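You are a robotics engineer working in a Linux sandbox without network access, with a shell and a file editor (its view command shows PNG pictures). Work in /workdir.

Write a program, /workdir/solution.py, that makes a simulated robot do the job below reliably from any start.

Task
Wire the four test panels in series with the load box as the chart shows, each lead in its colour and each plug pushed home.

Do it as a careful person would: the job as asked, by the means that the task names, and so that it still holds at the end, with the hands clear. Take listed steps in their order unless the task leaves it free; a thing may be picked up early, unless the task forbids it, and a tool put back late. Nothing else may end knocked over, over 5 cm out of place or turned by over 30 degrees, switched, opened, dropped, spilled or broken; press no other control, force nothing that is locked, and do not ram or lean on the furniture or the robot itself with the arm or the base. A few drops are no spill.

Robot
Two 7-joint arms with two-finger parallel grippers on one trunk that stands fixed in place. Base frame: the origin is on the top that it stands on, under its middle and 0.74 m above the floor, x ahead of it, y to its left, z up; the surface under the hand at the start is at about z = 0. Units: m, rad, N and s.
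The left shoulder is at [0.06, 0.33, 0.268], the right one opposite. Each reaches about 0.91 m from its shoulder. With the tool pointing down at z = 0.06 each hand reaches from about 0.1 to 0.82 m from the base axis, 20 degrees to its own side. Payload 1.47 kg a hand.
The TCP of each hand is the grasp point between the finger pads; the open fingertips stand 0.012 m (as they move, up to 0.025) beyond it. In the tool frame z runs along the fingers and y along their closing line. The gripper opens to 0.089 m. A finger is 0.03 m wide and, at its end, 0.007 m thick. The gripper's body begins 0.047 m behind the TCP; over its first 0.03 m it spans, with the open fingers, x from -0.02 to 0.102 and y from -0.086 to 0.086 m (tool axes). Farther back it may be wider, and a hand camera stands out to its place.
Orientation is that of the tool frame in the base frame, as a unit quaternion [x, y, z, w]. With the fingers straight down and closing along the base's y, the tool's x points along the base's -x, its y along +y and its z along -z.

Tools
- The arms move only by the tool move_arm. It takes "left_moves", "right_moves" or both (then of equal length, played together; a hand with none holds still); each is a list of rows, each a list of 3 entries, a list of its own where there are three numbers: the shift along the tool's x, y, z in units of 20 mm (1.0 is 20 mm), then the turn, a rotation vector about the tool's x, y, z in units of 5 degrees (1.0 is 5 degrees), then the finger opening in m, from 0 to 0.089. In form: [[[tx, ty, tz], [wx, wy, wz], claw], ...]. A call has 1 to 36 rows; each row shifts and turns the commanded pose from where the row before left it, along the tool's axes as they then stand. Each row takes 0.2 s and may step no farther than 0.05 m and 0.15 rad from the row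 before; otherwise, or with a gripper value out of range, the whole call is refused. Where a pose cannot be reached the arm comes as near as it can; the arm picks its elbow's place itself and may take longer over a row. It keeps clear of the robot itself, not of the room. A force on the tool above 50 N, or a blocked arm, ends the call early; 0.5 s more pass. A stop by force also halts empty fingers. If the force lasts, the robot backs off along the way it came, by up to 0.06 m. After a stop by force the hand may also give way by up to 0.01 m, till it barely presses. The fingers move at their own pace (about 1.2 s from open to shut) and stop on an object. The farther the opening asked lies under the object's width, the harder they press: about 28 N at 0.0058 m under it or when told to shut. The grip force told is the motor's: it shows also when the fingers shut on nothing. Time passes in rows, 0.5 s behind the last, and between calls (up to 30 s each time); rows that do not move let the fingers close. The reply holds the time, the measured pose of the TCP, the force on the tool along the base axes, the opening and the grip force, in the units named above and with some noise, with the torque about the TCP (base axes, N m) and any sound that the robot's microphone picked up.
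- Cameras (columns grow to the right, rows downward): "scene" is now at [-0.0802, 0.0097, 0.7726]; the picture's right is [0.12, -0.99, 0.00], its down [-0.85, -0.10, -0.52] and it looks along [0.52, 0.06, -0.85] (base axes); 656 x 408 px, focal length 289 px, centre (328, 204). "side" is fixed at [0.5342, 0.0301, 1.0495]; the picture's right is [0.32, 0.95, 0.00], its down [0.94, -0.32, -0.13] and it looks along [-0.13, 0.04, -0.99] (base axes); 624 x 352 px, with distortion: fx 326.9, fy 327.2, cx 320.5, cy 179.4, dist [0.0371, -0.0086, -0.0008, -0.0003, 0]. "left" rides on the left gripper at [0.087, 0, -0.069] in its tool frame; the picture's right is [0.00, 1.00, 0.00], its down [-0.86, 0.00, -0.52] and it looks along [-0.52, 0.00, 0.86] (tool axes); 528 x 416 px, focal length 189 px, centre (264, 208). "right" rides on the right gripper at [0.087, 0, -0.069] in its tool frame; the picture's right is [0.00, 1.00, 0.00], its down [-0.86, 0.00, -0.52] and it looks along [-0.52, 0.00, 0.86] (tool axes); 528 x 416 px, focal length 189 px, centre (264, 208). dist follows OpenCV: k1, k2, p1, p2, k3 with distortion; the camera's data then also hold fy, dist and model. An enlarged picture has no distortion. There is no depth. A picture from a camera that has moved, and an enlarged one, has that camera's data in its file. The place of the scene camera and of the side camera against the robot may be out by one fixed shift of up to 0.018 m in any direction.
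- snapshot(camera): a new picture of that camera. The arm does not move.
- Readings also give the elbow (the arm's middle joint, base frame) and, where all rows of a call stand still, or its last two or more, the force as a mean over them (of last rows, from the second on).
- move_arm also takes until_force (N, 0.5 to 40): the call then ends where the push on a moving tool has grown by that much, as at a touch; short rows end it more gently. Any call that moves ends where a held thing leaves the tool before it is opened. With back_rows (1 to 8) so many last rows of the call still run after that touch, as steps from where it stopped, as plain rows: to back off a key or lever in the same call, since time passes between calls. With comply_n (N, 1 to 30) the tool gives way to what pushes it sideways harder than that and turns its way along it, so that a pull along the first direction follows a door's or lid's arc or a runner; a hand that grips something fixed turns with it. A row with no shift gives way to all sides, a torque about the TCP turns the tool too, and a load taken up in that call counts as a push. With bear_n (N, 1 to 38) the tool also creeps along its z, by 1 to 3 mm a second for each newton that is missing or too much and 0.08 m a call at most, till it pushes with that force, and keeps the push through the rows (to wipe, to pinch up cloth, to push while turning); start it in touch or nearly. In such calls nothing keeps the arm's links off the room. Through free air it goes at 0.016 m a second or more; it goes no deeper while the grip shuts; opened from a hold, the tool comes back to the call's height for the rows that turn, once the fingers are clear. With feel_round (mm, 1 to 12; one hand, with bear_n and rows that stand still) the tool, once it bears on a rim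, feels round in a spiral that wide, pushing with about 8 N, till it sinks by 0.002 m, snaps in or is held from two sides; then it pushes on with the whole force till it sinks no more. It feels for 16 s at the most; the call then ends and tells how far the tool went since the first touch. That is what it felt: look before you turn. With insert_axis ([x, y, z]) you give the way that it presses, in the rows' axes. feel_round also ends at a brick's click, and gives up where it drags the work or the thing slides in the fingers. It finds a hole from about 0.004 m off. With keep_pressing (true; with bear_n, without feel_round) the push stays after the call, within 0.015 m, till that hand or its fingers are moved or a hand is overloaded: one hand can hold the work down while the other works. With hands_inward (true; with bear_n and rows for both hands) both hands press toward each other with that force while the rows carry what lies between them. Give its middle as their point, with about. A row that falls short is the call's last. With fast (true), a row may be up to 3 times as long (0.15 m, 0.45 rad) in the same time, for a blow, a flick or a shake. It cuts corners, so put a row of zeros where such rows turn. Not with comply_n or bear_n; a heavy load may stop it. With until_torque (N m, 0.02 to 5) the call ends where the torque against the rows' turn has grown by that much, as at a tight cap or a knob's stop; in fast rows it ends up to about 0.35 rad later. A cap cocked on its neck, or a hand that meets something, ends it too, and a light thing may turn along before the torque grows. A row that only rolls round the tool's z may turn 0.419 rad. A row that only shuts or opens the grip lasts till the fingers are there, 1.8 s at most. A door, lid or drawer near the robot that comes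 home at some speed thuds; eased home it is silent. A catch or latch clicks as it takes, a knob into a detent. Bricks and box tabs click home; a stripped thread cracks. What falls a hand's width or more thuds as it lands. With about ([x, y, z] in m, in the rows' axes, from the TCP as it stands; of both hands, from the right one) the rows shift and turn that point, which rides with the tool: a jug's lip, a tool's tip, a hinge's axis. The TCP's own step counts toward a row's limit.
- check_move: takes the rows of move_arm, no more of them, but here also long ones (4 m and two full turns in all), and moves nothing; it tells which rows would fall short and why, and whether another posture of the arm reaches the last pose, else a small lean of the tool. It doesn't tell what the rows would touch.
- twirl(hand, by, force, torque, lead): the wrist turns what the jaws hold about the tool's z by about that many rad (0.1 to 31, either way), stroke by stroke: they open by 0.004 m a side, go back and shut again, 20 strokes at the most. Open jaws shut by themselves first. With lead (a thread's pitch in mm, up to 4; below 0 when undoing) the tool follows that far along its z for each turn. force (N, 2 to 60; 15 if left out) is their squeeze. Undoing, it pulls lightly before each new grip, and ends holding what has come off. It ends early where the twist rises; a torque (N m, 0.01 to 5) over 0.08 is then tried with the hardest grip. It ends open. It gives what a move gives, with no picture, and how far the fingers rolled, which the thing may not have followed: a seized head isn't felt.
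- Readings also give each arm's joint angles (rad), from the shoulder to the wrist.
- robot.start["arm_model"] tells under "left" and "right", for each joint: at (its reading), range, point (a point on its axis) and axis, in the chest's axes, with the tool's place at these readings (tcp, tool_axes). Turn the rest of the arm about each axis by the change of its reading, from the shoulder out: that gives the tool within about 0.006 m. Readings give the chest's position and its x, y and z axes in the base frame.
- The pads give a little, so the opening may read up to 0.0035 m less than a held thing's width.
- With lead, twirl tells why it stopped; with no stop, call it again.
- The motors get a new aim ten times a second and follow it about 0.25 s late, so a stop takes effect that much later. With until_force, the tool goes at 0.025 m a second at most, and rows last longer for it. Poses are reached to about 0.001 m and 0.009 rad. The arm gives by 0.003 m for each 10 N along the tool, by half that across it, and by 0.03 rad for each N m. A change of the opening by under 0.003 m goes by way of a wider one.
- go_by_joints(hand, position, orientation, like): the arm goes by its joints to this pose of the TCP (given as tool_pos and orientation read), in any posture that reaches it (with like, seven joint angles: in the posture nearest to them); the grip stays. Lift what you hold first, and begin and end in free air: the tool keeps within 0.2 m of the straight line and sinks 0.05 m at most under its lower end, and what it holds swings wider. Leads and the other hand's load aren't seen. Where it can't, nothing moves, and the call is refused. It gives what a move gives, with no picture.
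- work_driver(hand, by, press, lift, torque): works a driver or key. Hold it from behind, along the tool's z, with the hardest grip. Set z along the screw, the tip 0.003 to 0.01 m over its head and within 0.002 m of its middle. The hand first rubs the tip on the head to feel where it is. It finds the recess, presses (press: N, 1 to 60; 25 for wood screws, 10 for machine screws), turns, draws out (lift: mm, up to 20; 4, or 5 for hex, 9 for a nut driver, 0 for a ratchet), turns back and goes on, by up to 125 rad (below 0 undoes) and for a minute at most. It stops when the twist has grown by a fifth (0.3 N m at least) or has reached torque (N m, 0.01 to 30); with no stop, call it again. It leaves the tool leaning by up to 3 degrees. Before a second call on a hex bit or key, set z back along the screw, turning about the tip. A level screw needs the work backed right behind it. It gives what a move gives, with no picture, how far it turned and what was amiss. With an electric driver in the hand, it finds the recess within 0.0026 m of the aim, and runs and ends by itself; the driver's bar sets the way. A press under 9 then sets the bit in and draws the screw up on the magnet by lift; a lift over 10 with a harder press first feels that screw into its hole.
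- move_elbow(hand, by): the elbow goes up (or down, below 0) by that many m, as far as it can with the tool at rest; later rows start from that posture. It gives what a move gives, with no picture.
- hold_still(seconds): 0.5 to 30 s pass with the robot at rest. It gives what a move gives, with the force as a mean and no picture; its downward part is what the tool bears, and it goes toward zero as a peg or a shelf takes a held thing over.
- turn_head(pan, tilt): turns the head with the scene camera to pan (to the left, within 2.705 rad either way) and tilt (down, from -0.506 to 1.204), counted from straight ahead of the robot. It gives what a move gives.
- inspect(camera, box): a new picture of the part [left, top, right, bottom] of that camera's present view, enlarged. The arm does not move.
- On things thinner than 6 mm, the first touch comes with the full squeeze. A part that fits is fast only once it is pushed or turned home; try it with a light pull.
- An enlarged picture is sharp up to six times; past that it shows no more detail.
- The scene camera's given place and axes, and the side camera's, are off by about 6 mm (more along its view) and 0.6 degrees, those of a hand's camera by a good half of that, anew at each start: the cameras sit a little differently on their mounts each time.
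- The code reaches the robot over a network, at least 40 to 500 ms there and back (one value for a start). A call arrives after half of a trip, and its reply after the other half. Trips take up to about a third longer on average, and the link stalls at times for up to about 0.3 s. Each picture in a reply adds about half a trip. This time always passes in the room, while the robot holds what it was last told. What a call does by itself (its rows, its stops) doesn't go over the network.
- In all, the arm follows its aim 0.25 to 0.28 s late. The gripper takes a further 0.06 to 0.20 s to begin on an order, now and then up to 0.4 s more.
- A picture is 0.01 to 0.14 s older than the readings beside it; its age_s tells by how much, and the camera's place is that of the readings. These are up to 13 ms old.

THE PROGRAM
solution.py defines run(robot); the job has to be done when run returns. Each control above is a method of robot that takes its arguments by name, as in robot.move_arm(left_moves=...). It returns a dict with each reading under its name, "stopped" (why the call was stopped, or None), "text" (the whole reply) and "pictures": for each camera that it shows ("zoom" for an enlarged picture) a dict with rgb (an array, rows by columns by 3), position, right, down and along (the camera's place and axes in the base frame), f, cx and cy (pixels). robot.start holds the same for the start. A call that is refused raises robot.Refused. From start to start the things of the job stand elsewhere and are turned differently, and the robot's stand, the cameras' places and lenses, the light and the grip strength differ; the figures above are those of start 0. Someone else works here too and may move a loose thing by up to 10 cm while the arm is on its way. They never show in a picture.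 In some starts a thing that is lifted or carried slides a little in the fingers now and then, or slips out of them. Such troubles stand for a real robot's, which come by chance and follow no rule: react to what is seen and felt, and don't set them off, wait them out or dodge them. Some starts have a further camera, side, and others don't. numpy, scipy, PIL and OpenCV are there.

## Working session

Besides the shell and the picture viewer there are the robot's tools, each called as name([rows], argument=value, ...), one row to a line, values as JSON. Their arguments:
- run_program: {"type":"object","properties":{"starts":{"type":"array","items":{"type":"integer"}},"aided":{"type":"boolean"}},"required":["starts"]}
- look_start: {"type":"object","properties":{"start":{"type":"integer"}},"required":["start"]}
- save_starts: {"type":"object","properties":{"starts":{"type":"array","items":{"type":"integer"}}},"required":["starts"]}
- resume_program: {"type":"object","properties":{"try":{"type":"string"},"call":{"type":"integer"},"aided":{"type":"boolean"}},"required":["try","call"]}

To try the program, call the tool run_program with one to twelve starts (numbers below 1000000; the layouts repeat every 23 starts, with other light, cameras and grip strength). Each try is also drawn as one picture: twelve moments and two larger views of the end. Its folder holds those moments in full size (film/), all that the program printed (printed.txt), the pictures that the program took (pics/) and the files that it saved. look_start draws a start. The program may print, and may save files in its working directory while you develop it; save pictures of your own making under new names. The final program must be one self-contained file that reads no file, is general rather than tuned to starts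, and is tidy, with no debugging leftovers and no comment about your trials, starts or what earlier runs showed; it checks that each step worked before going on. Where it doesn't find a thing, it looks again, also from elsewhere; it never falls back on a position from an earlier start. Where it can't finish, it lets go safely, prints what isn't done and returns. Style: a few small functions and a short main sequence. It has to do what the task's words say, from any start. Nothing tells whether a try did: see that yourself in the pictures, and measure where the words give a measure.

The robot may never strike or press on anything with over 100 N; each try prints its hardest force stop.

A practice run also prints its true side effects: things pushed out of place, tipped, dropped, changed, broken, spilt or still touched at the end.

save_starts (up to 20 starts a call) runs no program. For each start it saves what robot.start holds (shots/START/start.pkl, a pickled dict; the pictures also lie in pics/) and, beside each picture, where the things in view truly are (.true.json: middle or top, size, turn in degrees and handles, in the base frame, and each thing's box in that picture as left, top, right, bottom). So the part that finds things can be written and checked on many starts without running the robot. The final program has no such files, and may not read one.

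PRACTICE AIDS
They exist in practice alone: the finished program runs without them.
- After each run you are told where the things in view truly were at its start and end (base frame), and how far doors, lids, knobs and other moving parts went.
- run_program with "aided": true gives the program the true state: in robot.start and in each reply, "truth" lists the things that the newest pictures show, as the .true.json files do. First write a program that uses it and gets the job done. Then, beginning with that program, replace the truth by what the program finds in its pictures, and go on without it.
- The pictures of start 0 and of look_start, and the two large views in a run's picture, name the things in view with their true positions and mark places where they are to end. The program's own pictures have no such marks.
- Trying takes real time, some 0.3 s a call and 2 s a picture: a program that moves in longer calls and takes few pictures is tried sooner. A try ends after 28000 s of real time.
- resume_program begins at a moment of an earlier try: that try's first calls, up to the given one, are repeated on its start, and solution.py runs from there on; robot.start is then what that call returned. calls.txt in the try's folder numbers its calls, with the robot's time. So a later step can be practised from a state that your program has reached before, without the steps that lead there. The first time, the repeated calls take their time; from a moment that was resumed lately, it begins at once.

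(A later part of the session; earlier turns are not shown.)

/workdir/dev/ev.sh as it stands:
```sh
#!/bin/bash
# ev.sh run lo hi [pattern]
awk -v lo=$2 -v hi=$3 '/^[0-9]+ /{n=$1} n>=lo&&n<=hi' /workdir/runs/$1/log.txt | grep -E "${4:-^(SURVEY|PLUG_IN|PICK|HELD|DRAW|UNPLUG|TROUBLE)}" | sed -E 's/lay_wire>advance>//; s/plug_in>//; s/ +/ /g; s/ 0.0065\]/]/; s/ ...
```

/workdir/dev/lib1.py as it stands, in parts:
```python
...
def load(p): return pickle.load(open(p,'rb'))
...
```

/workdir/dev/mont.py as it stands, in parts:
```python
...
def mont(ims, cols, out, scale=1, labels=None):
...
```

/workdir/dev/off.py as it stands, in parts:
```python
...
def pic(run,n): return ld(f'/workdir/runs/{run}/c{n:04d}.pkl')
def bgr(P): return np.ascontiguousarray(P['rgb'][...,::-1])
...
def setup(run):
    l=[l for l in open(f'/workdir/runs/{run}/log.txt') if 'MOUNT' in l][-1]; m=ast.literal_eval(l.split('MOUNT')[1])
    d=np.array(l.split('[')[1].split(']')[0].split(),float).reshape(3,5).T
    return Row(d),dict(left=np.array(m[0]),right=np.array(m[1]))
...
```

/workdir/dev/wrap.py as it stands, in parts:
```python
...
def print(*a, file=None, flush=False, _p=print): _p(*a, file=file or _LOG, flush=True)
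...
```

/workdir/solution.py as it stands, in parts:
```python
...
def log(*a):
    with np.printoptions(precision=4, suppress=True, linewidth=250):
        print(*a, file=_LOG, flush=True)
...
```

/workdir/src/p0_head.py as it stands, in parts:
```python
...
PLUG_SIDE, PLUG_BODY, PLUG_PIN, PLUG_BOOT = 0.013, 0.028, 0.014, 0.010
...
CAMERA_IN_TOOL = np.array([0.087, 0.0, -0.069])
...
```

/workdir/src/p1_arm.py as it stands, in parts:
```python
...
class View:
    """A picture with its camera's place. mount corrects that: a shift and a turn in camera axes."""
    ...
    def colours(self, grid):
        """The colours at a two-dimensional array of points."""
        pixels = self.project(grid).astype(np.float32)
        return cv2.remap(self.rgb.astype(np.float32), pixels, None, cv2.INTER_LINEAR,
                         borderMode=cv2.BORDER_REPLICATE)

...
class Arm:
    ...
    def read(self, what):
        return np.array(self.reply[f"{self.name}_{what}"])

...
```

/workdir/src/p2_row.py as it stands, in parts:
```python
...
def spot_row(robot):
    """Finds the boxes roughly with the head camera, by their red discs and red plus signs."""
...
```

```bash
cd /workdir && dev/ev.sh 010_start11 180 206 '.' 230; echo; dev/ev.sh 010_start12 64 88 '.' 230
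```

```text
180 pick>grip_plug>set_claw>rest R t=409.9 [0.3902, -0.1745, 0.0269] yaw -16.2 F [-0.1, -0.1, 0.1] w 0.0127 ey -0.2943 
181 carry>move R t=414.3 [0.3901, -0.2083, 0.0816] yaw 0.3 F [0.2, -0.1, -0.1] w 0.0127 ey -0.3265 {'until_force': 5} 
182 insert_plug>carry>move R t=416.6 [0.4127, -0.1957, 0.0821] yaw 0.3 F [-0.5, -0.3, -1.7] w 0.0127 ey -0.3151 {'until_force': 5} 
183 insert_plug>held_pin>look_at>look inspect {'camera': 'right', 'box': [217, 173, 305, 242]}
184 insert_plug>held_pin>move R t=418.7 [0.4258, -0.2083, 0.083] yaw -0.1 F [0.4, -0.4, -0.4] w 0.0127 ey -0.3156 {'until_force': 5} 
185 insert_plug>held_pin>look_at>look inspect {'camera': 'right', 'box': [217, 173, 305, 242]}
HELD 185 pin [33.7 0. 18.2] pitch 3.8 level 20.4 len 9.2 stripes 1.8 true tip [32.3 -0.4 20.9] pitch 0
186 insert_plug>move R t=421.5 [0.4295, -0.2066, 0.0539] yaw -0.1 F [0.1, -0.6, 0.3] w 0.0127 ey -0.3004 {'until_force': 5} 
187 insert_plug>settle>move R t=422.5 [0.4302, -0.2076, 0.0547] yaw 0.5 F [0.5, -1.0, -1.1] w 0.0127 ey -0.3031 
188 insert_plug>move R t=425.0 [0.4377, -0.208, 0.0551] yaw 0.5 F [-1.5, -0.4, 1.6] w 0.0127 ey -0.3034 {'until_force': 4} ['stopped in row 8 (right hand): the force on the tool changed by as much as was asked; the ']
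 touch depth 1.1 [1.1392 0.1606 1.0281]
189 insert_plug>rest R t=428.2 [0.4455, -0.2086, 0.0573] yaw 0.8 F [-1.9, 1.6, -0.6] w 0.0127 ey -0.297 {'bear_n': 15, 'feel_round': 4} ['the right tool went since the first touch: [0.0076, -0.0005, 0.0022]', 'stopped in row 5 (ri
190 insert_plug>push_home>rest R t=430.6 [0.4477, -0.2082, 0.056] yaw 0.9 F [-17.4, -0.5, 7.1] w 0.0127 ey -0.2984 {'bear_n': 18} 
 final depth 10.2 [10.2016 0.2184 0.5214]
191 let_go>set_claw>rest R t=432.5 [0.4478, -0.2083, 0.056] yaw 0.9 F [-0.3, -0.2, -1.6] w 0.0248 ey -0.2984 
192 let_go>move R t=434.2 [0.4535, -0.2083, 0.0689] yaw 0.7 F [-5.5, 0.9, 5.7] w 0.0248 ey -0.3007 {'until_force': 8} ['stopped in row 3 (right hand): the force on the tool changed by as much as was asked; the ']
193 let_go>rise>move R t=435.7 [0.4574, -0.2091, 0.1472] yaw 0.9 F [0.6, 0.0, -0.3] w 0.0248 ey -0.3181 
194 see_home>standing_out>swing R t=437.4 [0.3532, -0.2081, 0.1498] yaw -0.1 F [0.6, -0.4, 0.0] w 0.0248 ey -0.3545 
195 see_home>standing_out>look_at>look inspect {'camera': 'right', 'box': [197, 44, 317, 138]}
HOME 195 6 body 0.108 out 5.0 blue [-18. -0.1 0.4] 90
196 see_home>grip_seated>move R t=439.6 [0.4468, -0.2077, 0.0837] yaw -0.1 F [-0.2, -0.6, 0.3] w 0.0248 ey -0.3113 
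197 see_home>grip_seated>settle>move R t=440.7 [0.4441, -0.2077, 0.0818] yaw 0.3 F [1.0, -0.4, 0.3] w 0.0248 ey -0.3115 
198 see_home>grip_seated>move R t=442.8 [0.4432, -0.2079, 0.0522] yaw 0.3 F [1.5, 0.3, -0.6] w 0.0248 ey -0.3049 {'until_force': 4} 
199 see_home>grip_seated>set_claw>rest R t=444.6 [0.4434, -0.2082, 0.0525] yaw 0.1 F [-1.5, 1.6, 0.3] w 0.0128 ey -0.3045 
200 see_home>push_home>rest R t=447.1 [0.4494, -0.208, 0.0521] yaw 0.1 F [-17.8, -0.3, 9.4] w 0.0128 ey -0.3029 {'bear_n': 18} ['heard: snap']
201 see_home>let_go>set_claw>rest R t=448.9 [0.4494, -0.208, 0.0521] yaw 0.1 F [-0.8, -0.1, -0.6] w 0.0245 ey -0.3029 
202 see_home>let_go>move R t=450.6 [0.4529, -0.2087, 0.0596] yaw 0.1 F [-0.1, 0.2, 0.6] w 0.0245 ey -0.3048 {'until_force': 8} ['stopped in row 2 (right hand): the force on the tool changed by as much as was asked; the ']
203 see_home>let_go>rise>move R t=452.3 [0.4534, -0.2095, 0.1478] yaw 0.2 F [0.8, -0.5, -0.4] w 0.0245 ey -0.3199 
204 survey>map_table>swing R t=454.4 [0.3212, -0.1026, 0.4807] yaw 0.0 F [-0.7, 0.3, -0.3] w 0.0245 ey -0.3533 
205 survey>map_table>look inspect {'camera': 'right', 'box': [66, 52, 264, 208]}
206 survey>map_table>look inspect {'camera': 'right', 'box': [264, 52, 462, 208]}
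SURVEY 206 [2-1 c19 L372 m82] [7-8 c6 L388 m73] [3-6 c3 L388 m71] 

64 carry>move L t=123.2 [0.354, 0.1641, 0.0815] yaw 0.5 F [0.5, 0.0, -0.2] w 0.0129 ey 0.3294 {'until_force': 5} 
65 insert_plug>carry>move L t=126.2 [0.4109, 0.1729, 0.0832] yaw 0.5 F [-0.2, -1.5, -0.8] w 0.0129 ey 0.3102 {'until_force': 5} 
66 insert_plug>held_pin>look_at>look inspect {'camera': 'left', 'box': [221, 173, 309, 242]}
67 insert_plug>held_pin>move L t=127.5 [0.4225, 0.1608, 0.0831] yaw 0.5 F [-0.1, -0.4, 0.3] w 0.0129 ey 0.3063 {'until_force': 5} 
68 insert_plug>held_pin>look_at>look inspect {'camera': 'left', 'box': [221, 173, 309, 242]}
HELD 68 pin [35.2 0. 23.2] pitch -0.1 level 23.1 len 10.3 stripes 1.8 true tip [36.5 0.1 23. ] pitch 0
69 insert_plug>move L t=129.6 [0.424, 0.1606, 0.0574] yaw 0.3 F [-0.1, 0.6, 0.1] w 0.0129 ey 0.2919 {'until_force': 5} 
70 insert_plug>settle>move L t=130.4 [0.425, 0.1619, 0.0583] yaw -0.1 F [0.6, 0.7, 0.6] w 0.0129 ey 0.2972 
71 insert_plug>settle>move L t=131.1 [0.4255, 0.1619, 0.0572] yaw 0.5 F [-0.2, -1.2, -0.8] w 0.0129 ey 0.2948 
72 insert_plug>move L t=133.6 [0.437, 0.162, 0.057] yaw 0.5 F [2.6, -0.5, -1.2] w 0.0129 ey 0.2923 {'until_force': 4} ['stopped in row 10 (left hand): the force on the tool changed by as much as was asked; the ']
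 touch depth 5.3 [ 5.3071 0.4313 -0.2811]
73 insert_plug>push_home>rest L t=135.8 [0.4436, 0.162, 0.0541] yaw 0.1 F [-16.1, -1.0, 4.9] w 0.0129 ey 0.2874 {'bear_n': 18} 
 final depth 11.3 [11.2935 0.3616 -4.0866]
74 let_go>set_claw>rest L t=137.4 [0.4435, 0.1621, 0.0542] yaw 0.1 F [0.2, -0.1, -0.4] w 0.0249 ey 0.2874 
75 let_go>move L t=139.0 [0.4506, 0.1623, 0.0834] yaw 0.6 F [0.0, 0.6, 0.2] w 0.0249 ey 0.2971 {'until_force': 8} 
76 let_go>rise>move L t=140.2 [0.4498, 0.1608, 0.151] yaw 0.6 F [0.3, 0.3, 1.3] w 0.0249 ey 0.3171 
77 see_home>standing_out>swing L t=142.1 [0.352, 0.1617, 0.15] yaw 0.2 F [0.1, -0.1, 0.8] w 0.0249 ey 0.3515 
78 see_home>standing_out>look_at>look inspect {'camera': 'left', 'box': [197, 40, 322, 139]}
HOME 78 2 body 0.078 out 4.4 blue [-14.8 0.2 -0.1] 91
79 see_home>grip_seated>move L t=144.3 [0.4434, 0.162, 0.0827] yaw 0.1 F [-0.6, 0.7, 0.0] w 0.0249 ey 0.2991 
80 see_home>grip_seated>move L t=146.2 [0.4435, 0.1607, 0.0536] yaw 0.1 F [0.3, -0.6, -0.1] w 0.0249 ey 0.2897 {'until_force': 4} 
81 see_home>grip_seated>set_claw>rest L t=147.6 [0.4436, 0.1616, 0.0533] yaw 0.8 F [0.2, 2.5, 0.3] w 0.0129 ey 0.2897 
82 see_home>push_home>rest L t=149.7 [0.4484, 0.1618, 0.0532] yaw 0.5 F [-17.5, 4.2, 9.6] w 0.0129 ey 0.2888 {'bear_n': 18} ['heard: snap']
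83 see_home>let_go>set_claw>rest L t=151.3 [0.4483, 0.1619, 0.0533] yaw 0.6 F [1.1, -0.1, 0.0] w 0.0242 ey 0.2888 
84 see_home>let_go>move L t=152.6 [0.4528, 0.1608, 0.0605] yaw 0.3 F [-0.4, -0.6, -0.1] w 0.0242 ey 0.2916 {'until_force': 8} ['stopped in row 2 (left hand): the force on the tool changed by as much as was asked; the c']
85 see_home>let_go>rise>move L t=153.9 [0.4519, 0.1613, 0.1484] yaw 0.3 F [-0.4, -0.1, 0.0] w 0.0242 ey 0.3124 
86 survey>map_table>swing L t=155.7 [0.3192, -0.0031, 0.4809] yaw 0.2 F [-0.5, 0.3, 0.6] w 0.0242 ey 0.3002 
87 survey>map_table>look inspect {'camera': 'left', 'box': [66, 52, 264, 208]}
88 survey>map_table>look inspect {'camera': 'left', 'box': [264, 52, 462, 208]}
SURVEY 88 [1-2 c5 L388 m72] [1.37-1.32 c4 L384 m64] [1.36-1.33 c7 L380 m67] 
```

```bash
cd /workdir && python3 - <<'E'
import glob,re
for d in sorted(glob.glob('runs/010_*')+glob.glob('runs/009_*')):
    L=open(d+'/log.txt').read().split('\n'); out=[]
    snap=''; 
    for i,l in enumerate(L):
        if 'HELD' in l: snap=''
        if 'heard' in l:
            w=l.split()[1].split('>')[-2]+':'+re.search(r"heard: ([^']*)",l).group(1)
            if 'insert_plug' in l or 'see_home' in l: snap+=w[0]
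            else: out.append('{'+w+'}')
        if 'final depth' in l: dep=l.split()[2]; F=re.search(r' F \[(.*?)\]',L[i-1]).group(1).split(',')[2]; pend=True
        if l.startswith('HOME') and 'pend' in dir() and pend:
            t=re.search(r'\[(.*?)\]',l); pend=False
            x=float(t.group(1).split()[0]) if t else 0
            if snap!='p' or abs(x+12)>0.8: out.append(f"({dep} {snap or '-'} {x} Fz{F})")
            else: out.append('.')
    print(d[5:],' '.join(out))
E
```

```text
009_start1 
009_start10 
009_start3 
009_start5 
010_start0 (14.1 i -12.0 Fz 7.7) . {unplug:pop} (10.9 i -12.6 Fz 9.5) . . . . . . .
010_start11 . (12.7 i -12.5 Fz 7.9) (13.3 i -13.0 Fz 9.3) (14.1 i -12.9 Fz 8.1) . (10.2 - -18.0 Fz 7.1) (13.5 p -12.9 Fz 9.6) . {set_claw:thud}
010_start12 (14.5 p -10.7 Fz 6.0) (11.3 - -14.8 Fz 4.9) (13.6 i -12.3 Fz 6.8) (14.4 i -12.6 Fz 8.2) (14.3 p -11.1 Fz 8.4) (14.4 i -12.1 Fz 5.6) . (15.1 p -10.4 Fz 6.4) (14.0 i -11.5 Fz 5.1) (13.2 i -12.9 Fz 8.0)
010_start13 (14.2 i -12.2 Fz 7.1) . . . (13.5 i -12.2 Fz 8.7) (14.3 i -12.1 Fz 5.1) (14.3 i -12.2 Fz 7.5) . (14.3 i -12.1 Fz 6.3) (14.7 i -12.0 Fz 8.4)
010_start2 (14.5 i -11.0 Fz 6.9) (14.8 i -10.9 Fz 7.0) . (15.3 i -11.6 Fz 5.5) (14.7 i -11.0 Fz 6.6) (14.5 i -11.3 Fz 4.9) (19.0 i -11.1 Fz 14.1) (15.6 p -10.9 Fz 5.8) (14.5 i -11.1 Fz 8.3) .
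010_start3 (14.9 i -11.5 Fz 6.8) . . . . . . . . .
010_start4 (13.4 i -11.8 Fz 7.6) . . (14.1 i -11.9 Fz 8.2) (13.5 i -11.7 Fz 8.5) . . . . .
010_start5 (13.5 i -11.3 Fz 5.4) (13.7 p -11.2 Fz 10.0) (14.4 i -12.1 Fz 7.1) . (14.3 i -11.4 Fz 7.1) . (13.8 p -11.0 Fz 10.6) (12.6 i -11.5 Fz 7.2) . (13.5 i -11.6 Fz 8.0)
010_start6 (13.9 i -11.1 Fz 6.9) (14.1 i -11.3 Fz 6.4) (14.3 i -12.0 Fz 7.5) (14.4 i -12.2 Fz 7.4) (13.3 i -11.4 Fz 7.5) . . (14.3 p -10.9 Fz 8.7) (14.0 i -11.6 Fz 8.7) (14.1 i -12.3 Fz 6.9)
010_start7 (12.4 i -11.0 Fz 7.6) (14.0 p -11.2 Fz 6.4) (10.4 - -17.2 Fz 6.8) (13.6 i -12.1 Fz 9.1) . {unplug:pop} . {unplug:pop} . (12.1 i -11.5 Fz 7.5) (14.6 p -10.8 Fz 7.8) . . {unplug:pop} (11.9 i -12.1 Fz 8.9) {unplug:pop} (12.9 i -11.9 Fz 7.7) {unplug:pop} (12.4 i -12.1 Fz 6.2)
010_start8 . (13.5 i -12.2 Fz 6.7) . (13.7 i -12.1 Fz 8.5) (14.6 i -12.2 Fz 6.5) (13.3 i -12.3 Fz 8.6) . (13.1 i -12.2 Fz 7.8) (13.4 i -12.2 Fz 8.3) .
010_start9 . . {unplug:pop} . (13.6 i -11.8 Fz 8.8) (14.9 i -11.4 Fz 7.2) (13.2 i -12.0 Fz 8.4) {unplug:pop} (13.1 i -12.3 Fz 8.8) . (14.4 i -11.3 Fz 9.3) (13.4 i -11.8 Fz 8.5) {unplug:pop} (12.5 i -12.2 Fz 6.7) {unplug:pop} (11.3 i -12.2 Fz 8.7) .
```

```bash
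cd /workdir && cat dev/mont.py && python3 - <<'E'
exec(open('dev/off.py').read())
C=[('5',449,-16),('7',267,-16),('7',331,-21),('9',195,-21),('9',235,-24),('7',97,0),('11',185,0),('0',106,9),('12',68,0),('7',195,-11),('9',118,-9),('7',599,-11)]
ims=[bgr(pic('010_start'+r,n)) for r,n,p in C]
mont(ims,4,'tmp/a.png',0.7,[f'{r}:{n} {p}' for r,n,p in C])
E
```

```text
import cv2, numpy as np, sys
def mont(ims, cols, out, scale=1, labels=None):
    ims=[cv2.imread(i) if isinstance(i,str) else i for i in ims]
    ims=[cv2.resize(i,None,fx=scale,fy=scale,interpolation=cv2.INTER_CUBIC if scale>1 else cv2.INTER_AREA) if scale!=1 else i.copy() for i in ims]
    h=max(i.shape[0] for i in ims); w=max(i.shape[1] for i in ims)
    rows=(len(ims)+cols-1)//cols
    M=np.zeros((rows*h,cols*w,3),np.uint8)
    for k,i in enumerate(ims):
        if labels: cv2.putText(i,str(labels[k]),(4,18),0,0.6,(0,255,255),2)
        M[k//cols*h:k//cols*h+i.shape[0],k%cols*w:k%cols*w+i.shape[1]]=i
    cv2.imwrite(out,M)
if __name__=='__main__':
    import os
    mont(sys.argv[4:],int(sys.argv[2]),sys.argv[1],float(sys.argv[3]),[os.path.basename(a)[:-4] for a in sys.argv[4:]])
```

View /workdir/tmp/a.png

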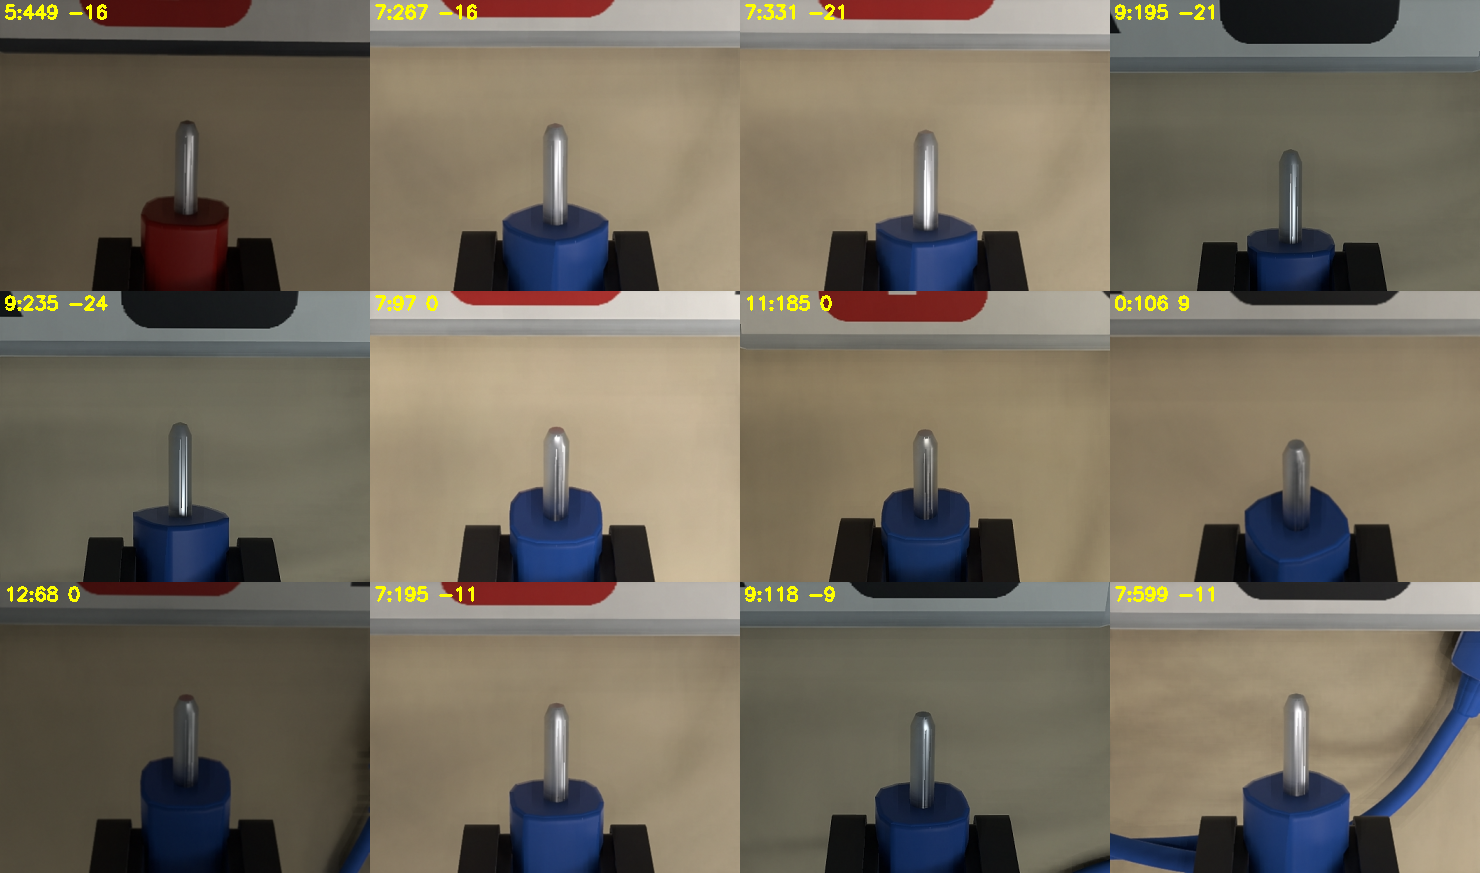

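```bash
cd /workdir && cat > dev/held.py <<'E'
exec(open('/workdir/dev/off.py').read())
import re
def cases(pat):
    out=[]
    for d in sorted(glob.glob(f'/workdir/runs/{pat}_*')):
        run=os.path.basename(d); row,M=setup(run)
        for l in open(d+'/log.txt'):
            m=re.match(r'HELD (\d+) pin \[(.*?)\] pitch (\S+) level (\S+) .*true tip \[(.*?)\] pitch (\S+)',l)
            if not m: continue
            n=int(m.group(1)); level=float(m.group(4))/1000
            ahead, aside = np.arange(0.014, 0.048, 0.0001), np.arange(-0.006, 0.00605, 0.0001)
            grid = np.stack(np.meshgrid(ahead, aside, level, indexing="ij"), axis=-1)[:, :, 0]
            R=[]
            for k in (n-2,n):
                P=pic(run,k); h=P['kw']['camera']; A=Rotation.from_quat(P['read'][h+'_orientation']).as_matrix()
                R.append(View(P,M[h]).colours(np.array(P['read'][h+'_tool_pos'])+grid@A.T))
            out.append(dict(run=run,n=n,level=level,rgb=R,tip=np.array(m.group(5).split(),float)/1000,pitch=float(m.group(6))))
    return out
if __name__=='__main__': pickle.dump(cases(sys.argv[1]),open('/workdir/tmp/held.pkl','wb'))
E
python3 dev/held.py 010
cat > tmp/h2.py <<'E'
exec(open('/workdir/dev/off.py').read())
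C=pickle.load(open('/workdir/tmp/held.pkl','rb'))
ahead, aside = np.arange(0.014, 0.048, 0.0001), np.arange(-0.006, 0.00605, 0.0001)
def sight(ahead, down): return (ahead - CAMERA_IN_TOOL[0]) / (down - CAMERA_IN_TOOL[2])
def est(c):
    level=c['level']
    edges=[np.linalg.norm(np.gradient(np.log(cv2.GaussianBlur(r,(0,0),2)+15),axis=(0,1)),axis=-1) for r in c['rgb']]
    across_pin, along_pin = np.min(edges, axis=0)
    shoulders = [across_pin[:220, np.abs(aside - middle) < 0.0007].mean(axis=1) for middle in (0.0034, -0.0034)]
    front = np.argmax(np.minimum(*shoulders))
    stripes = along_pin[front:, np.abs(aside) < 0.0026].mean(axis=1)
    plain = np.percentile(stripes, 10); body=np.median(stripes[10:70])
    thr=np.sqrt(plain*body)
    tip = front + np.argmax(np.cumsum(np.log(stripes/thr)))
    half=PLUG_SIDE/2-0.0002
    def pts(g):
        face,pitch=g
        mid=np.array([face, level-face*max(np.tan(pitch),0)])
        return mid+PLUG_PIN*np.array([np.cos(pitch),-np.sin(pitch)]), mid+half*np.array([np.sin(pitch),np.cos(pitch)])
    def misfit(g):
        t,e=pts(g)
        return [sight(t[0]+OFF,t[1])-sight(ahead[tip],level), sight(*e)-sight(ahead[front],level)]
    g=least_squares(misfit,[0.019,0.0]).x
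    return pts(g)[0],g[1],g[0],body/plain,sight(ahead[tip],level)
OFF=float(sys.argv[1])/1000
E=[]
for c in C:
    t,p,f,q,s=est(c); e=(t-c['tip'][[0,2]])*1000
    E.append([*e,np.degrees(p)-c['pitch'],(s-sight(*c['tip'][[0,2]]))*90,q,f*1000])
    if abs(e[1])>2 or abs(np.degrees(p)-c['pitch'])>4.5: print(c['run'][9:],c['n'],e.round(1),'pitch %.1f true %.0f q %.1f face %.1f'%(np.degrees(p),c['pitch'],q,f*1000))
E=np.array(E); print(np.median(E,0),E.std(0),E.min(0),E.max(0))
E
python3 tmp/h2.py 0.3
```

```text
0 106 [-2.9  4.7] pitch 3.7 true 9 q 59.2 face 18.5
11 66 [-1.   2.1] pitch 1.4 true 4 q 26.1 face 17.5
2 181 [-0.7  2.4] pitch -1.0 true 1 q 17.6 face 17.3
2 278 [-1.2  3.1] pitch 1.5 true 4 q 30.1 face 16.8
4 66 [-8.2 12.4] pitch -58.3 true 1 q 19.5 face 18.4
7 43 [-3.   3.7] pitch -0.6 true 3 q 13.8 face 17.6
7 195 [-6.4 10.5] pitch -57.2 true -11 q 47.8 face 19.7
7 712 [-1.   2.2] pitch -2.4 true -1 q 13.5 face 18.0
7 985 [-2.1  2. ] pitch -1.8 true 0 q 18.4 face 17.5
9 629 [-9.6 12.4] pitch -58.1 true -2 q 25.9 face 18.3
9 934 [-7.5 11.3] pitch -55.9 true -4 q 21.8 face 22.3
9 954 [-2.5  4.9] pitch 9.9 true 13 q 13.5 face 17.8
9 1103 [-2.   2.3] pitch 0.9 true 3 q 27.7 face 19.1
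[-0.5767  0.5454 -1.8665  0.1545 28.7235 19.221 ] [ 1.4041  1.9571  8.4386  0.6468 14.8615  1.883 ] [ -9.5977  -1.196  -59.2604  -1.6738  11.7936  14.359 ] [  1.2013  12.4063   1.21     2.0684 102.869   30.0346]
```

```bash
cd /workdir && python3 - <<'E'
s=open('tmp/h2.py').read()
a=s.index("    half=PLUG_SIDE/2-0.0002"); b=s.index("OFF=float")
s=s[:a]+'''    pitches=np.arange(-0.55,0.35,0.005)
    def seen(a,down): return CAMERA_IN_TOOL[0]+(a-CAMERA_IN_TOOL[0])*(down-CAMERA_IN_TOOL[2])/(level-CAMERA_IN_TOOL[2])
    face_down=level-PLUG_BODY*np.maximum(np.sin(pitches),0)
    face=seen(ahead[front],face_down+OFF*np.cos(pitches))-OFF*np.sin(pitches)
    down=face_down-PLUG_PIN*np.sin(pitches)
    k=np.argmin(np.abs(seen(ahead[tip],down)-face-PLUG_PIN*np.cos(pitches)))
    return np.array([seen(ahead[tip],down[k]),down[k]]),pitches[k],face[k],body/plain,sight(ahead[tip],level)
'''+s[b:]
open('tmp/h2.py','w').write(s)
E
python3 tmp/h2.py 5.2;  python3 tmp/h2.py 5.5 | tail -1
```

```text
13 254 [ 2.  -2.2] pitch 3.4 true 1 q 11.8 face 23.6
2 218 [ 1.5 -2.4] pitch 1.4 true 0 q 12.4 face 21.3
4 66 [-4.3  7.8] pitch -31.5 true 1 q 19.5 face 14.1
7 43 [-1.8  2.3] pitch 1.7 true 3 q 13.8 face 18.8
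7 195 [-2.7  6. ] pitch -31.5 true -11 q 47.8 face 15.6
9 629 [-5.3  7.8] pitch -31.5 true -2 q 25.9 face 13.7
9 934 [-4.  7.] pitch -31.5 true -4 q 21.8 face 18.4
[ 0.1319 -0.06    0.      0.1545 28.7235 19.8197] [ 1.0271  1.3934  4.6256  0.6468 14.8615  2.0399] [ -5.3365  -2.4499 -32.5127  -1.6738  11.7936  13.6938] [  2.2116   7.8176   2.4377   2.0684 102.869   30.4153]
[-0.096   0.28   -0.8594  0.1545 28.7235 19.6668] [ 0.9717  1.2976  4.4663  0.6468 14.8615  2.0063] [ -5.3365  -1.61   -32.5127  -1.6738  11.7936  13.6473] [  1.7177   7.8176   1.3896   2.0684 102.869   30.3659]
```

```bash
cd /workdir && python3 - <<'E'
s=open('tmp/h2.py').read()
s=s.replace("    front = np.argmax(np.minimum(*shoulders))\n","    sh=np.minimum(*shoulders); front = np.flatnonzero((sh > 0.4*sh.max()) & (sh==ndimage.maximum_filter1d(sh,15)))[-1]\n")
open('tmp/h2.py','w').write(s)
E
python3 tmp/h2.py 5.3
```

```text
0 106 [-1.   2.2] pitch 6.3 true 9 q 59.2 face 20.4
13 254 [ 1.9 -2. ] pitch 3.2 true 1 q 11.8 face 23.5
2 218 [ 1.3 -2. ] pitch 0.9 true 0 q 12.4 face 21.1
7 43 [-2.   2.6] pitch 1.4 true 3 q 13.8 face 18.7
9 528 [  9.9 -14. ] pitch 19.8 true 0 q 33.3 face 27.8
[ 0.035   0.0843 -0.2865  0.1545 28.7235 19.8747] [ 1.0889  1.3624  1.8788  0.6489 14.7881  1.9931] [ -1.9584 -14.0043  -2.6975  -1.6738  11.7936  14.6673] [  9.9318   2.5501  19.767    2.0684 102.869   30.3977]
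```

```bash
cd /workdir && dev/ev.sh 010_start12 190 330 | cut -c1-170; ls shots | tr '\n' ' '
```

```text
SURVEY 203 [1-2 c5 L384 m72] [7-8 c5 L384 m73] [3-6 c3 L388 m71] 
SURVEY 215 [1.42-1.07 c8 L364 m60] 
PLUG_IN red [0.476 0.4645] -32 -> 0
PICK 217 score 1.07 None err along -20.6 left -1.7 yaw 1 tilt 90 z 0.007
TROUBLE a red plug is no longer where it was seen
SURVEY 220 [1.42-1.06 c8 L368 m60] 
PLUG_IN red [0.4776 0.4636] -33 -> 0
PICK 222 score 1.06 None err along -18.7 left -1.9 yaw 0 tilt 90 z 0.007
TROUBLE a red plug is no longer where it was seen
SURVEY 225 [1.43-1.01 c10 L364 m58] 
PLUG_IN red [0.4268 0.3553] -32 -> 4
PICK 227 score 1.40 (0.0, -0.015, True) err along -0.9 left -1.6 yaw -1 tilt 90 z 0.007
HELD 238 pin [32.7 0. 24.1] pitch 0.3 level 24.3 len 10.1 stripes 2.8 true tip [33.8 0.2 24. ] pitch 1
SURVEY 251 [4-1.43 c4 L396 m61] 
PLUG_IN red [0.4097 0.3299] 48 -> 0
PICK 253 score 1.41 (0.0, 0.0, True) err along -1.9 left -0.3 yaw 0 tilt 90 z 0.007
HELD 263 pin [31.5 0. 21.6] pitch 0.9 level 22.1 len 9.8 stripes 1.9 true tip [33.1 0.3 22.6] pitch 0
SURVEY 275 [4-0 c6 L400 m68] 
SURVEY 284 [1.30-1.27 c4 L384 m64] 
PLUG_IN black [ 0.3798 -0.328] 38 -> 5
PICK 286 score 1.23 (0.0, 0.0, False) err along 2.6 left -0.5 yaw 1 tilt 90 z 0.007
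HELD 294 pin [30.2 0. 21.7] pitch -0.9 level 21.2 len 10.1 stripes 1.8 true tip [31. 0.1 21.2] pitch 0
SURVEY 308 [5-1.35 c4 L396 m62] 
PLUG_IN black [ 0.3958 -0.3262] -48 -> 9
PICK 310 score 1.28 (0.0, 0.0, False) err along 2.0 left -0.3 yaw -1 tilt 90 z 0.007
HELD 319 pin [30.8 0. 20.6] pitch -1.5 level 19.8 len 10.2 stripes 3.2 true tip [31.7 0.1 19.9] pitch -1
0 1 10 11 12 13 14 15 16 17 18 19 2 20 21 22 25 3 34 4 48 5 57 6 7 8 9 
```

```bash
cd /workdir && python3 - <<'E'
exec(open('dev/off.py').read())
r='010_start12'
mont([cv2.imread(f'runs/{r}/s0215.png')[:416,200:728], bgr(pic(r,217)), cv2.resize(cv2.imread(f'runs/{r}/k0217.png'),(416,416))],3,'tmp/a.png',1)
E
ls runs/010_start12 | grep -v '^[cks][0-9]'; cat runs/010_start12/printed.txt | head -20; python3 -c "
import json;d=json.load(open('/workdir/shots/12/pics/000_scene.true.json'));print([ (t['name']) for t in (d if isinstance(d,list) else d['things'])])"
```

```text
calls.txt
chart.png
end.png
film
film.png
log.txt
pics
printed.txt
solution.py
Trying again: a red plug is no longer where it was seen.
Trying again: a red plug is no longer where it was seen.
All five leads are in and every plug is home.
['red lead', 'red plug', 'red plug', 'blue lead', 'blue plug', 'blue plug', 'blue lead', 'blue plug', 'blue plug', 'blue lead', 'blue plug', 'blue plug', 'black lead', 'black plug', 'black plug']
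```

View /workdir/tmp/a.png

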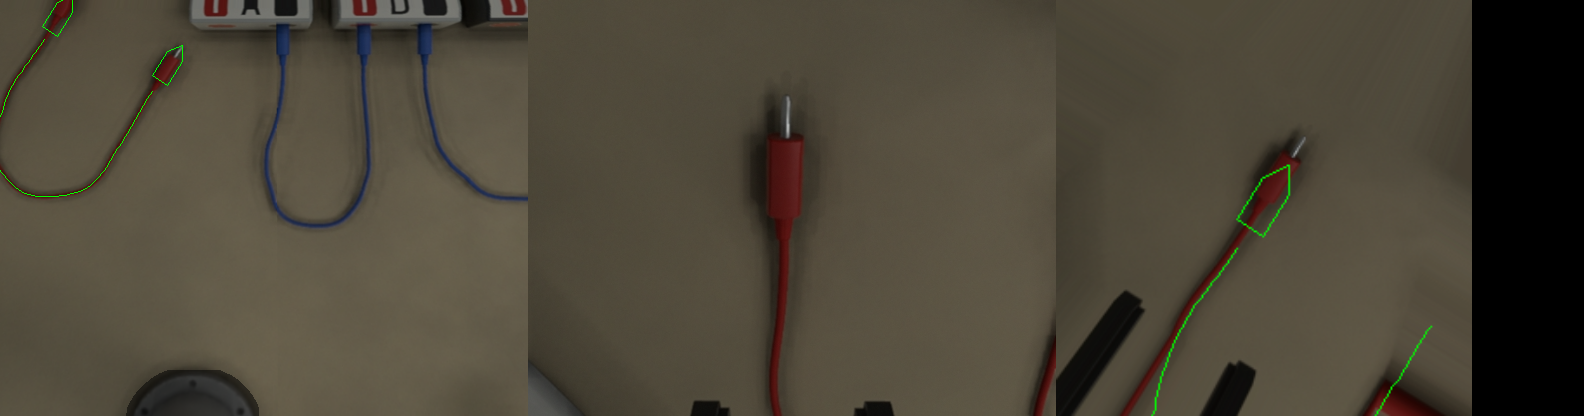

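```bash
cd /workdir && ls tmp/*.pkl tmp/*.json 2>/dev/null; python3 - <<'E'
import json,glob,pickle,numpy as np
for s in [0,14]:
    T={}
    for f in glob.glob(f'shots/{s}/pics/*.true.json'):
        d=json.load(open(f)); d=d if isinstance(d,list) else d['things']
        print(f,set(t['name'] for t in d))
    print(d[:2])
E
cat dev/t1.py | head -30
```

```text
tmp/held.pkl
shots/0/pics/000_side.true.json {'black plug', 'black lead', 'blue lead', 'red lead', 'red plug', 'blue plug'}
shots/0/pics/000_scene.true.json {'black plug', 'black lead', 'blue lead', 'red lead', 'red plug', 'blue plug'}
shots/0/pics/000_right.true.json {'black plug', 'black lead', 'blue lead', 'red lead', 'red plug', 'blue plug'}
shots/0/pics/000_left.true.json {'black plug', 'black lead', 'blue lead', 'red lead', 'red plug', 'blue plug'}
[{'name': 'red lead', 'centre': [0.327, 0.492, 0.003], 'corners': [[0.265, 0.473, 0.002], [0.378, 0.395, 0.006], [0.437, 0.499, 0.006], [0.297, 0.553, 0.002]], 'top_z': 0.006, 'box': [264, 0, 388, 91]}, {'name': 'red plug', 'centre': [0.457, 0.488, 0.007], 'size': [0.013, 0.013, 0.052], 'yaw': -119.0, 'tilt': 90, 'foot_top_z': [0.0, 0.013], 'box': [313, 90, 335, 123]}]
shots/14/pics/000_side.true.json {'black plug', 'black lead', 'blue lead', 'red lead', 'red plug', 'blue plug'}
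shots/14/pics/000_scene.true.json {'black plug', 'black lead', 'blue lead', 'red lead', 'red plug', 'blue plug'}
shots/14/pics/000_right.true.json {'black plug', 'black lead', 'blue lead', 'red lead', 'red plug', 'blue plug'}
shots/14/pics/000_left.true.json {'black plug', 'black lead', 'blue lead', 'red lead', 'red plug', 'blue plug'}
[{'name': 'red lead', 'centre': [0.247, 0.315, 0.003], 'corners': [[0.184, 0.304, 0.002], [0.286, 0.212, 0.008], [0.357, 0.309, 0.006], [0.225, 0.38, 0.002]], 'top_z': 0.008, 'box': [277, 43, 370, 147]}, {'name': 'red plug', 'centre': [0.376, 0.295, 0.007], 'size': [0.013, 0.013, 0.052], 'yaw': -126.0, 'tilt': 90, 'foot_top_z': [0.0, 0.013], 'box': [304, 146, 321, 165]}]
exec(open('dev/off.py').read()); import time
ims=[]
for run,mid in [('008_start0',[.468,.077]),('008_start1',[.468,.077]),('008_start10',[.418,.126]),('008_start3',[.468,.027])]:
    D=np.array([[mid[0],mid[1]+.135*(2-k),.034] for k in range(5)]); PP=pics(run); row=Row(D);S=[]
    for P in PP:
        cam=P['kw']['camera']
        if cam=='scene' or P['position'][2]>0.35 or ('box' in P['kw']): continue
        h=int(cam=='right'); v=View(P)
        for k in range(5):
            if v.sees(D[k]) and v.project(D[k])[1]<300:
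                px=red_disc_pixel(v,D[k],row)
                if px is not None: S.append((h,k,P,px))
    D,M,r=fit_discs(S,D)
    Q=[P for P in PP if P['position'][2]>0.35 and P['kw']['camera']!='scene' and 'box' in P['kw']]
    for k,col in ((0,'red'),(2,'blue'),(4,'black')):
        P=dict(Q[k]); P['rgb']=np.hstack([Q[k]['rgb'],Q[k+1]['rgb']]); P['truth']=Q[k]['truth']+Q[k+1]['truth']
        v=View(P,M[k//4]); t=time.time()
        T=TableMap(v,row,v.origin-[0.16,0,0],np.array([.22,.45])); pl=find_plugs(T,col,0.4)
        print(run,col,[(round(float(p.score),2),err(p,P)) for p in pl])
        pl=pl[:6 if col=='blue' else 2]; m=join_plugs(T,pl)
        print('   margin',round(m,1),[(round(p.cost),len(p.cable)*4,round(np.degrees(p.curl))) for p in pl],round(time.time()-t,1))
        if col=='blue': ims.append(draw(T,pl))
mont(ims,2,'tmp/a.png')
```

```bash
cd /workdir && cat > dev/lay.py <<'E'
exec(open('/workdir/dev/off.py').read())
import json
log=lambda *a:None
class Fake:
    def __init__(s,st): s.start=st
    def turn_head(s,**k): pass
    def snapshot(s,camera): return s.start
    def inspect(s,camera,box): return {'pictures':{'zoom':s.start['pictures']['scene']}}
R={}
for s in range(23):
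    st=pickle.load(open(f'/workdir/shots/{s}/start.pkl','rb'))
    try: row=spot_row(Fake(st))
    except Trouble: print(s,'no row'); row=None
    T={}
    for f in glob.glob(f'/workdir/shots/{s}/pics/*.true.json'):
        d=json.load(open(f)); d=d if isinstance(d,list) else d['things']
        for t in d: T[(t['name'],tuple(t['centre']))]=t
    R[s]=(row.middle if row else None,list(T.values()))
    if row:
        f=lambda c:' '.join('(%.2f,%.2f,%4.0f)'%(row.middle[0]-t['centre'][0],t['centre'][1]-row.middle[1],(t['yaw']+270)%360-180) for t in sorted(T.values(),key=lambda t:-t['centre'][1]) if t['name']==c+' plug')
        print(s,row.middle[:2].round(2),'R',f('red'),'K',f('black'))
pickle.dump(R,open('/workdir/tmp/lay.pkl','wb'))
E
python3 dev/lay.py
```

```text
0 no row
1 [0.48 0.05] R (0.15,0.38,  21) (0.11,0.27,  21) K (0.19,-0.19,  -6) (0.20,-0.31,  -5)
2 [ 0.36 -0.01] R (0.01,0.45, -18) (0.04,0.34, -18) K (0.03,-0.33,  24) (-0.01,-0.44,  24)
3 [ 0.48 -0.01] R (0.15,0.43,   3) (0.14,0.31,   3) K (0.08,-0.28, -33) (0.15,-0.38, -33)
4 [0.46 0.07] R (-0.00,0.37, -30) (0.06,0.27, -30) K (0.07,-0.22,   8) (0.06,-0.34,   4)
5 [0.42 0.01] R (-0.02,0.46,  28) (-0.07,0.35,  28) K (0.08,-0.32,   7) (0.06,-0.44,   7)
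6 [ 0.46 -0.01] R (0.12,0.43,  18) (0.08,0.32,  18) K (0.05,-0.26,  32) (-0.01,-0.37,  32)
7 [ 0.46 -0.05] R (0.05,0.38,   3) (0.04,0.26,   3) K (0.04,-0.31,  -5) (0.05,-0.43,  -5)
8 [0.48 0.  ] R (0.01,0.45, -25) (0.06,0.34, -25) K (0.15,-0.27,  20) (0.11,-0.38,  20)
9 [ 0.48 -0.01] R (0.16,0.29,   0) (0.16,0.17,   0) K (0.01,-0.34, -24) (0.06,-0.45, -24)
10 no row
11 [ 0.48 -0.1 ] R (0.23,0.26,  36) (0.16,0.17,  38) K (0.08,-0.32,  16) (0.05,-0.43,  16)
12 [0.48 0.01] R (-0.02,0.44, -33) (0.05,0.34, -33) K (0.10,-0.34,  37) (0.02,-0.43,  37)
13 [ 0.48 -0.01] R (0.09,0.30, -31) (0.15,0.20, -32) K (0.07,-0.26,   1) (0.07,-0.38,   1)
14 [0.48 0.  ] R (0.10,0.29, -36) (0.17,0.20, -37) K (0.11,-0.28,  17) (0.08,-0.40,  17)
15 [ 0.47 -0.01] R (0.08,0.32,   8) (0.07,0.20,   7) K (0.17,-0.17, -13) (0.20,-0.28, -12)
16 [0.48 0.04] R (0.04,0.40, -19) (0.08,0.28, -19) K (0.06,-0.28,   7) (0.04,-0.40,   7)
17 [ 0.42 -0.09] R (0.09,0.26,  10) (0.05,0.15,  19) K (0.12,-0.28,  11) (0.10,-0.39,  11)
18 [0.48 0.01] R (0.07,0.37, -21) (0.11,0.26, -21) K (0.09,-0.33, -19) (0.13,-0.44, -19)
19 [0.47 0.11] R (0.07,0.41, -13) (0.09,0.29, -13) K (0.09,-0.22,   0) (0.09,-0.34,   0)
20 [ 0.46 -0.01] R (0.07,0.44, -28) (0.12,0.33, -28) K (0.05,-0.25,  -1) (0.05,-0.37,  -1)
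21 no row
22 [ 0.46 -0.  ] R (0.13,0.40,  37) (0.06,0.30,  37) K (0.08,-0.29,   7) (0.07,-0.41,   7)
```

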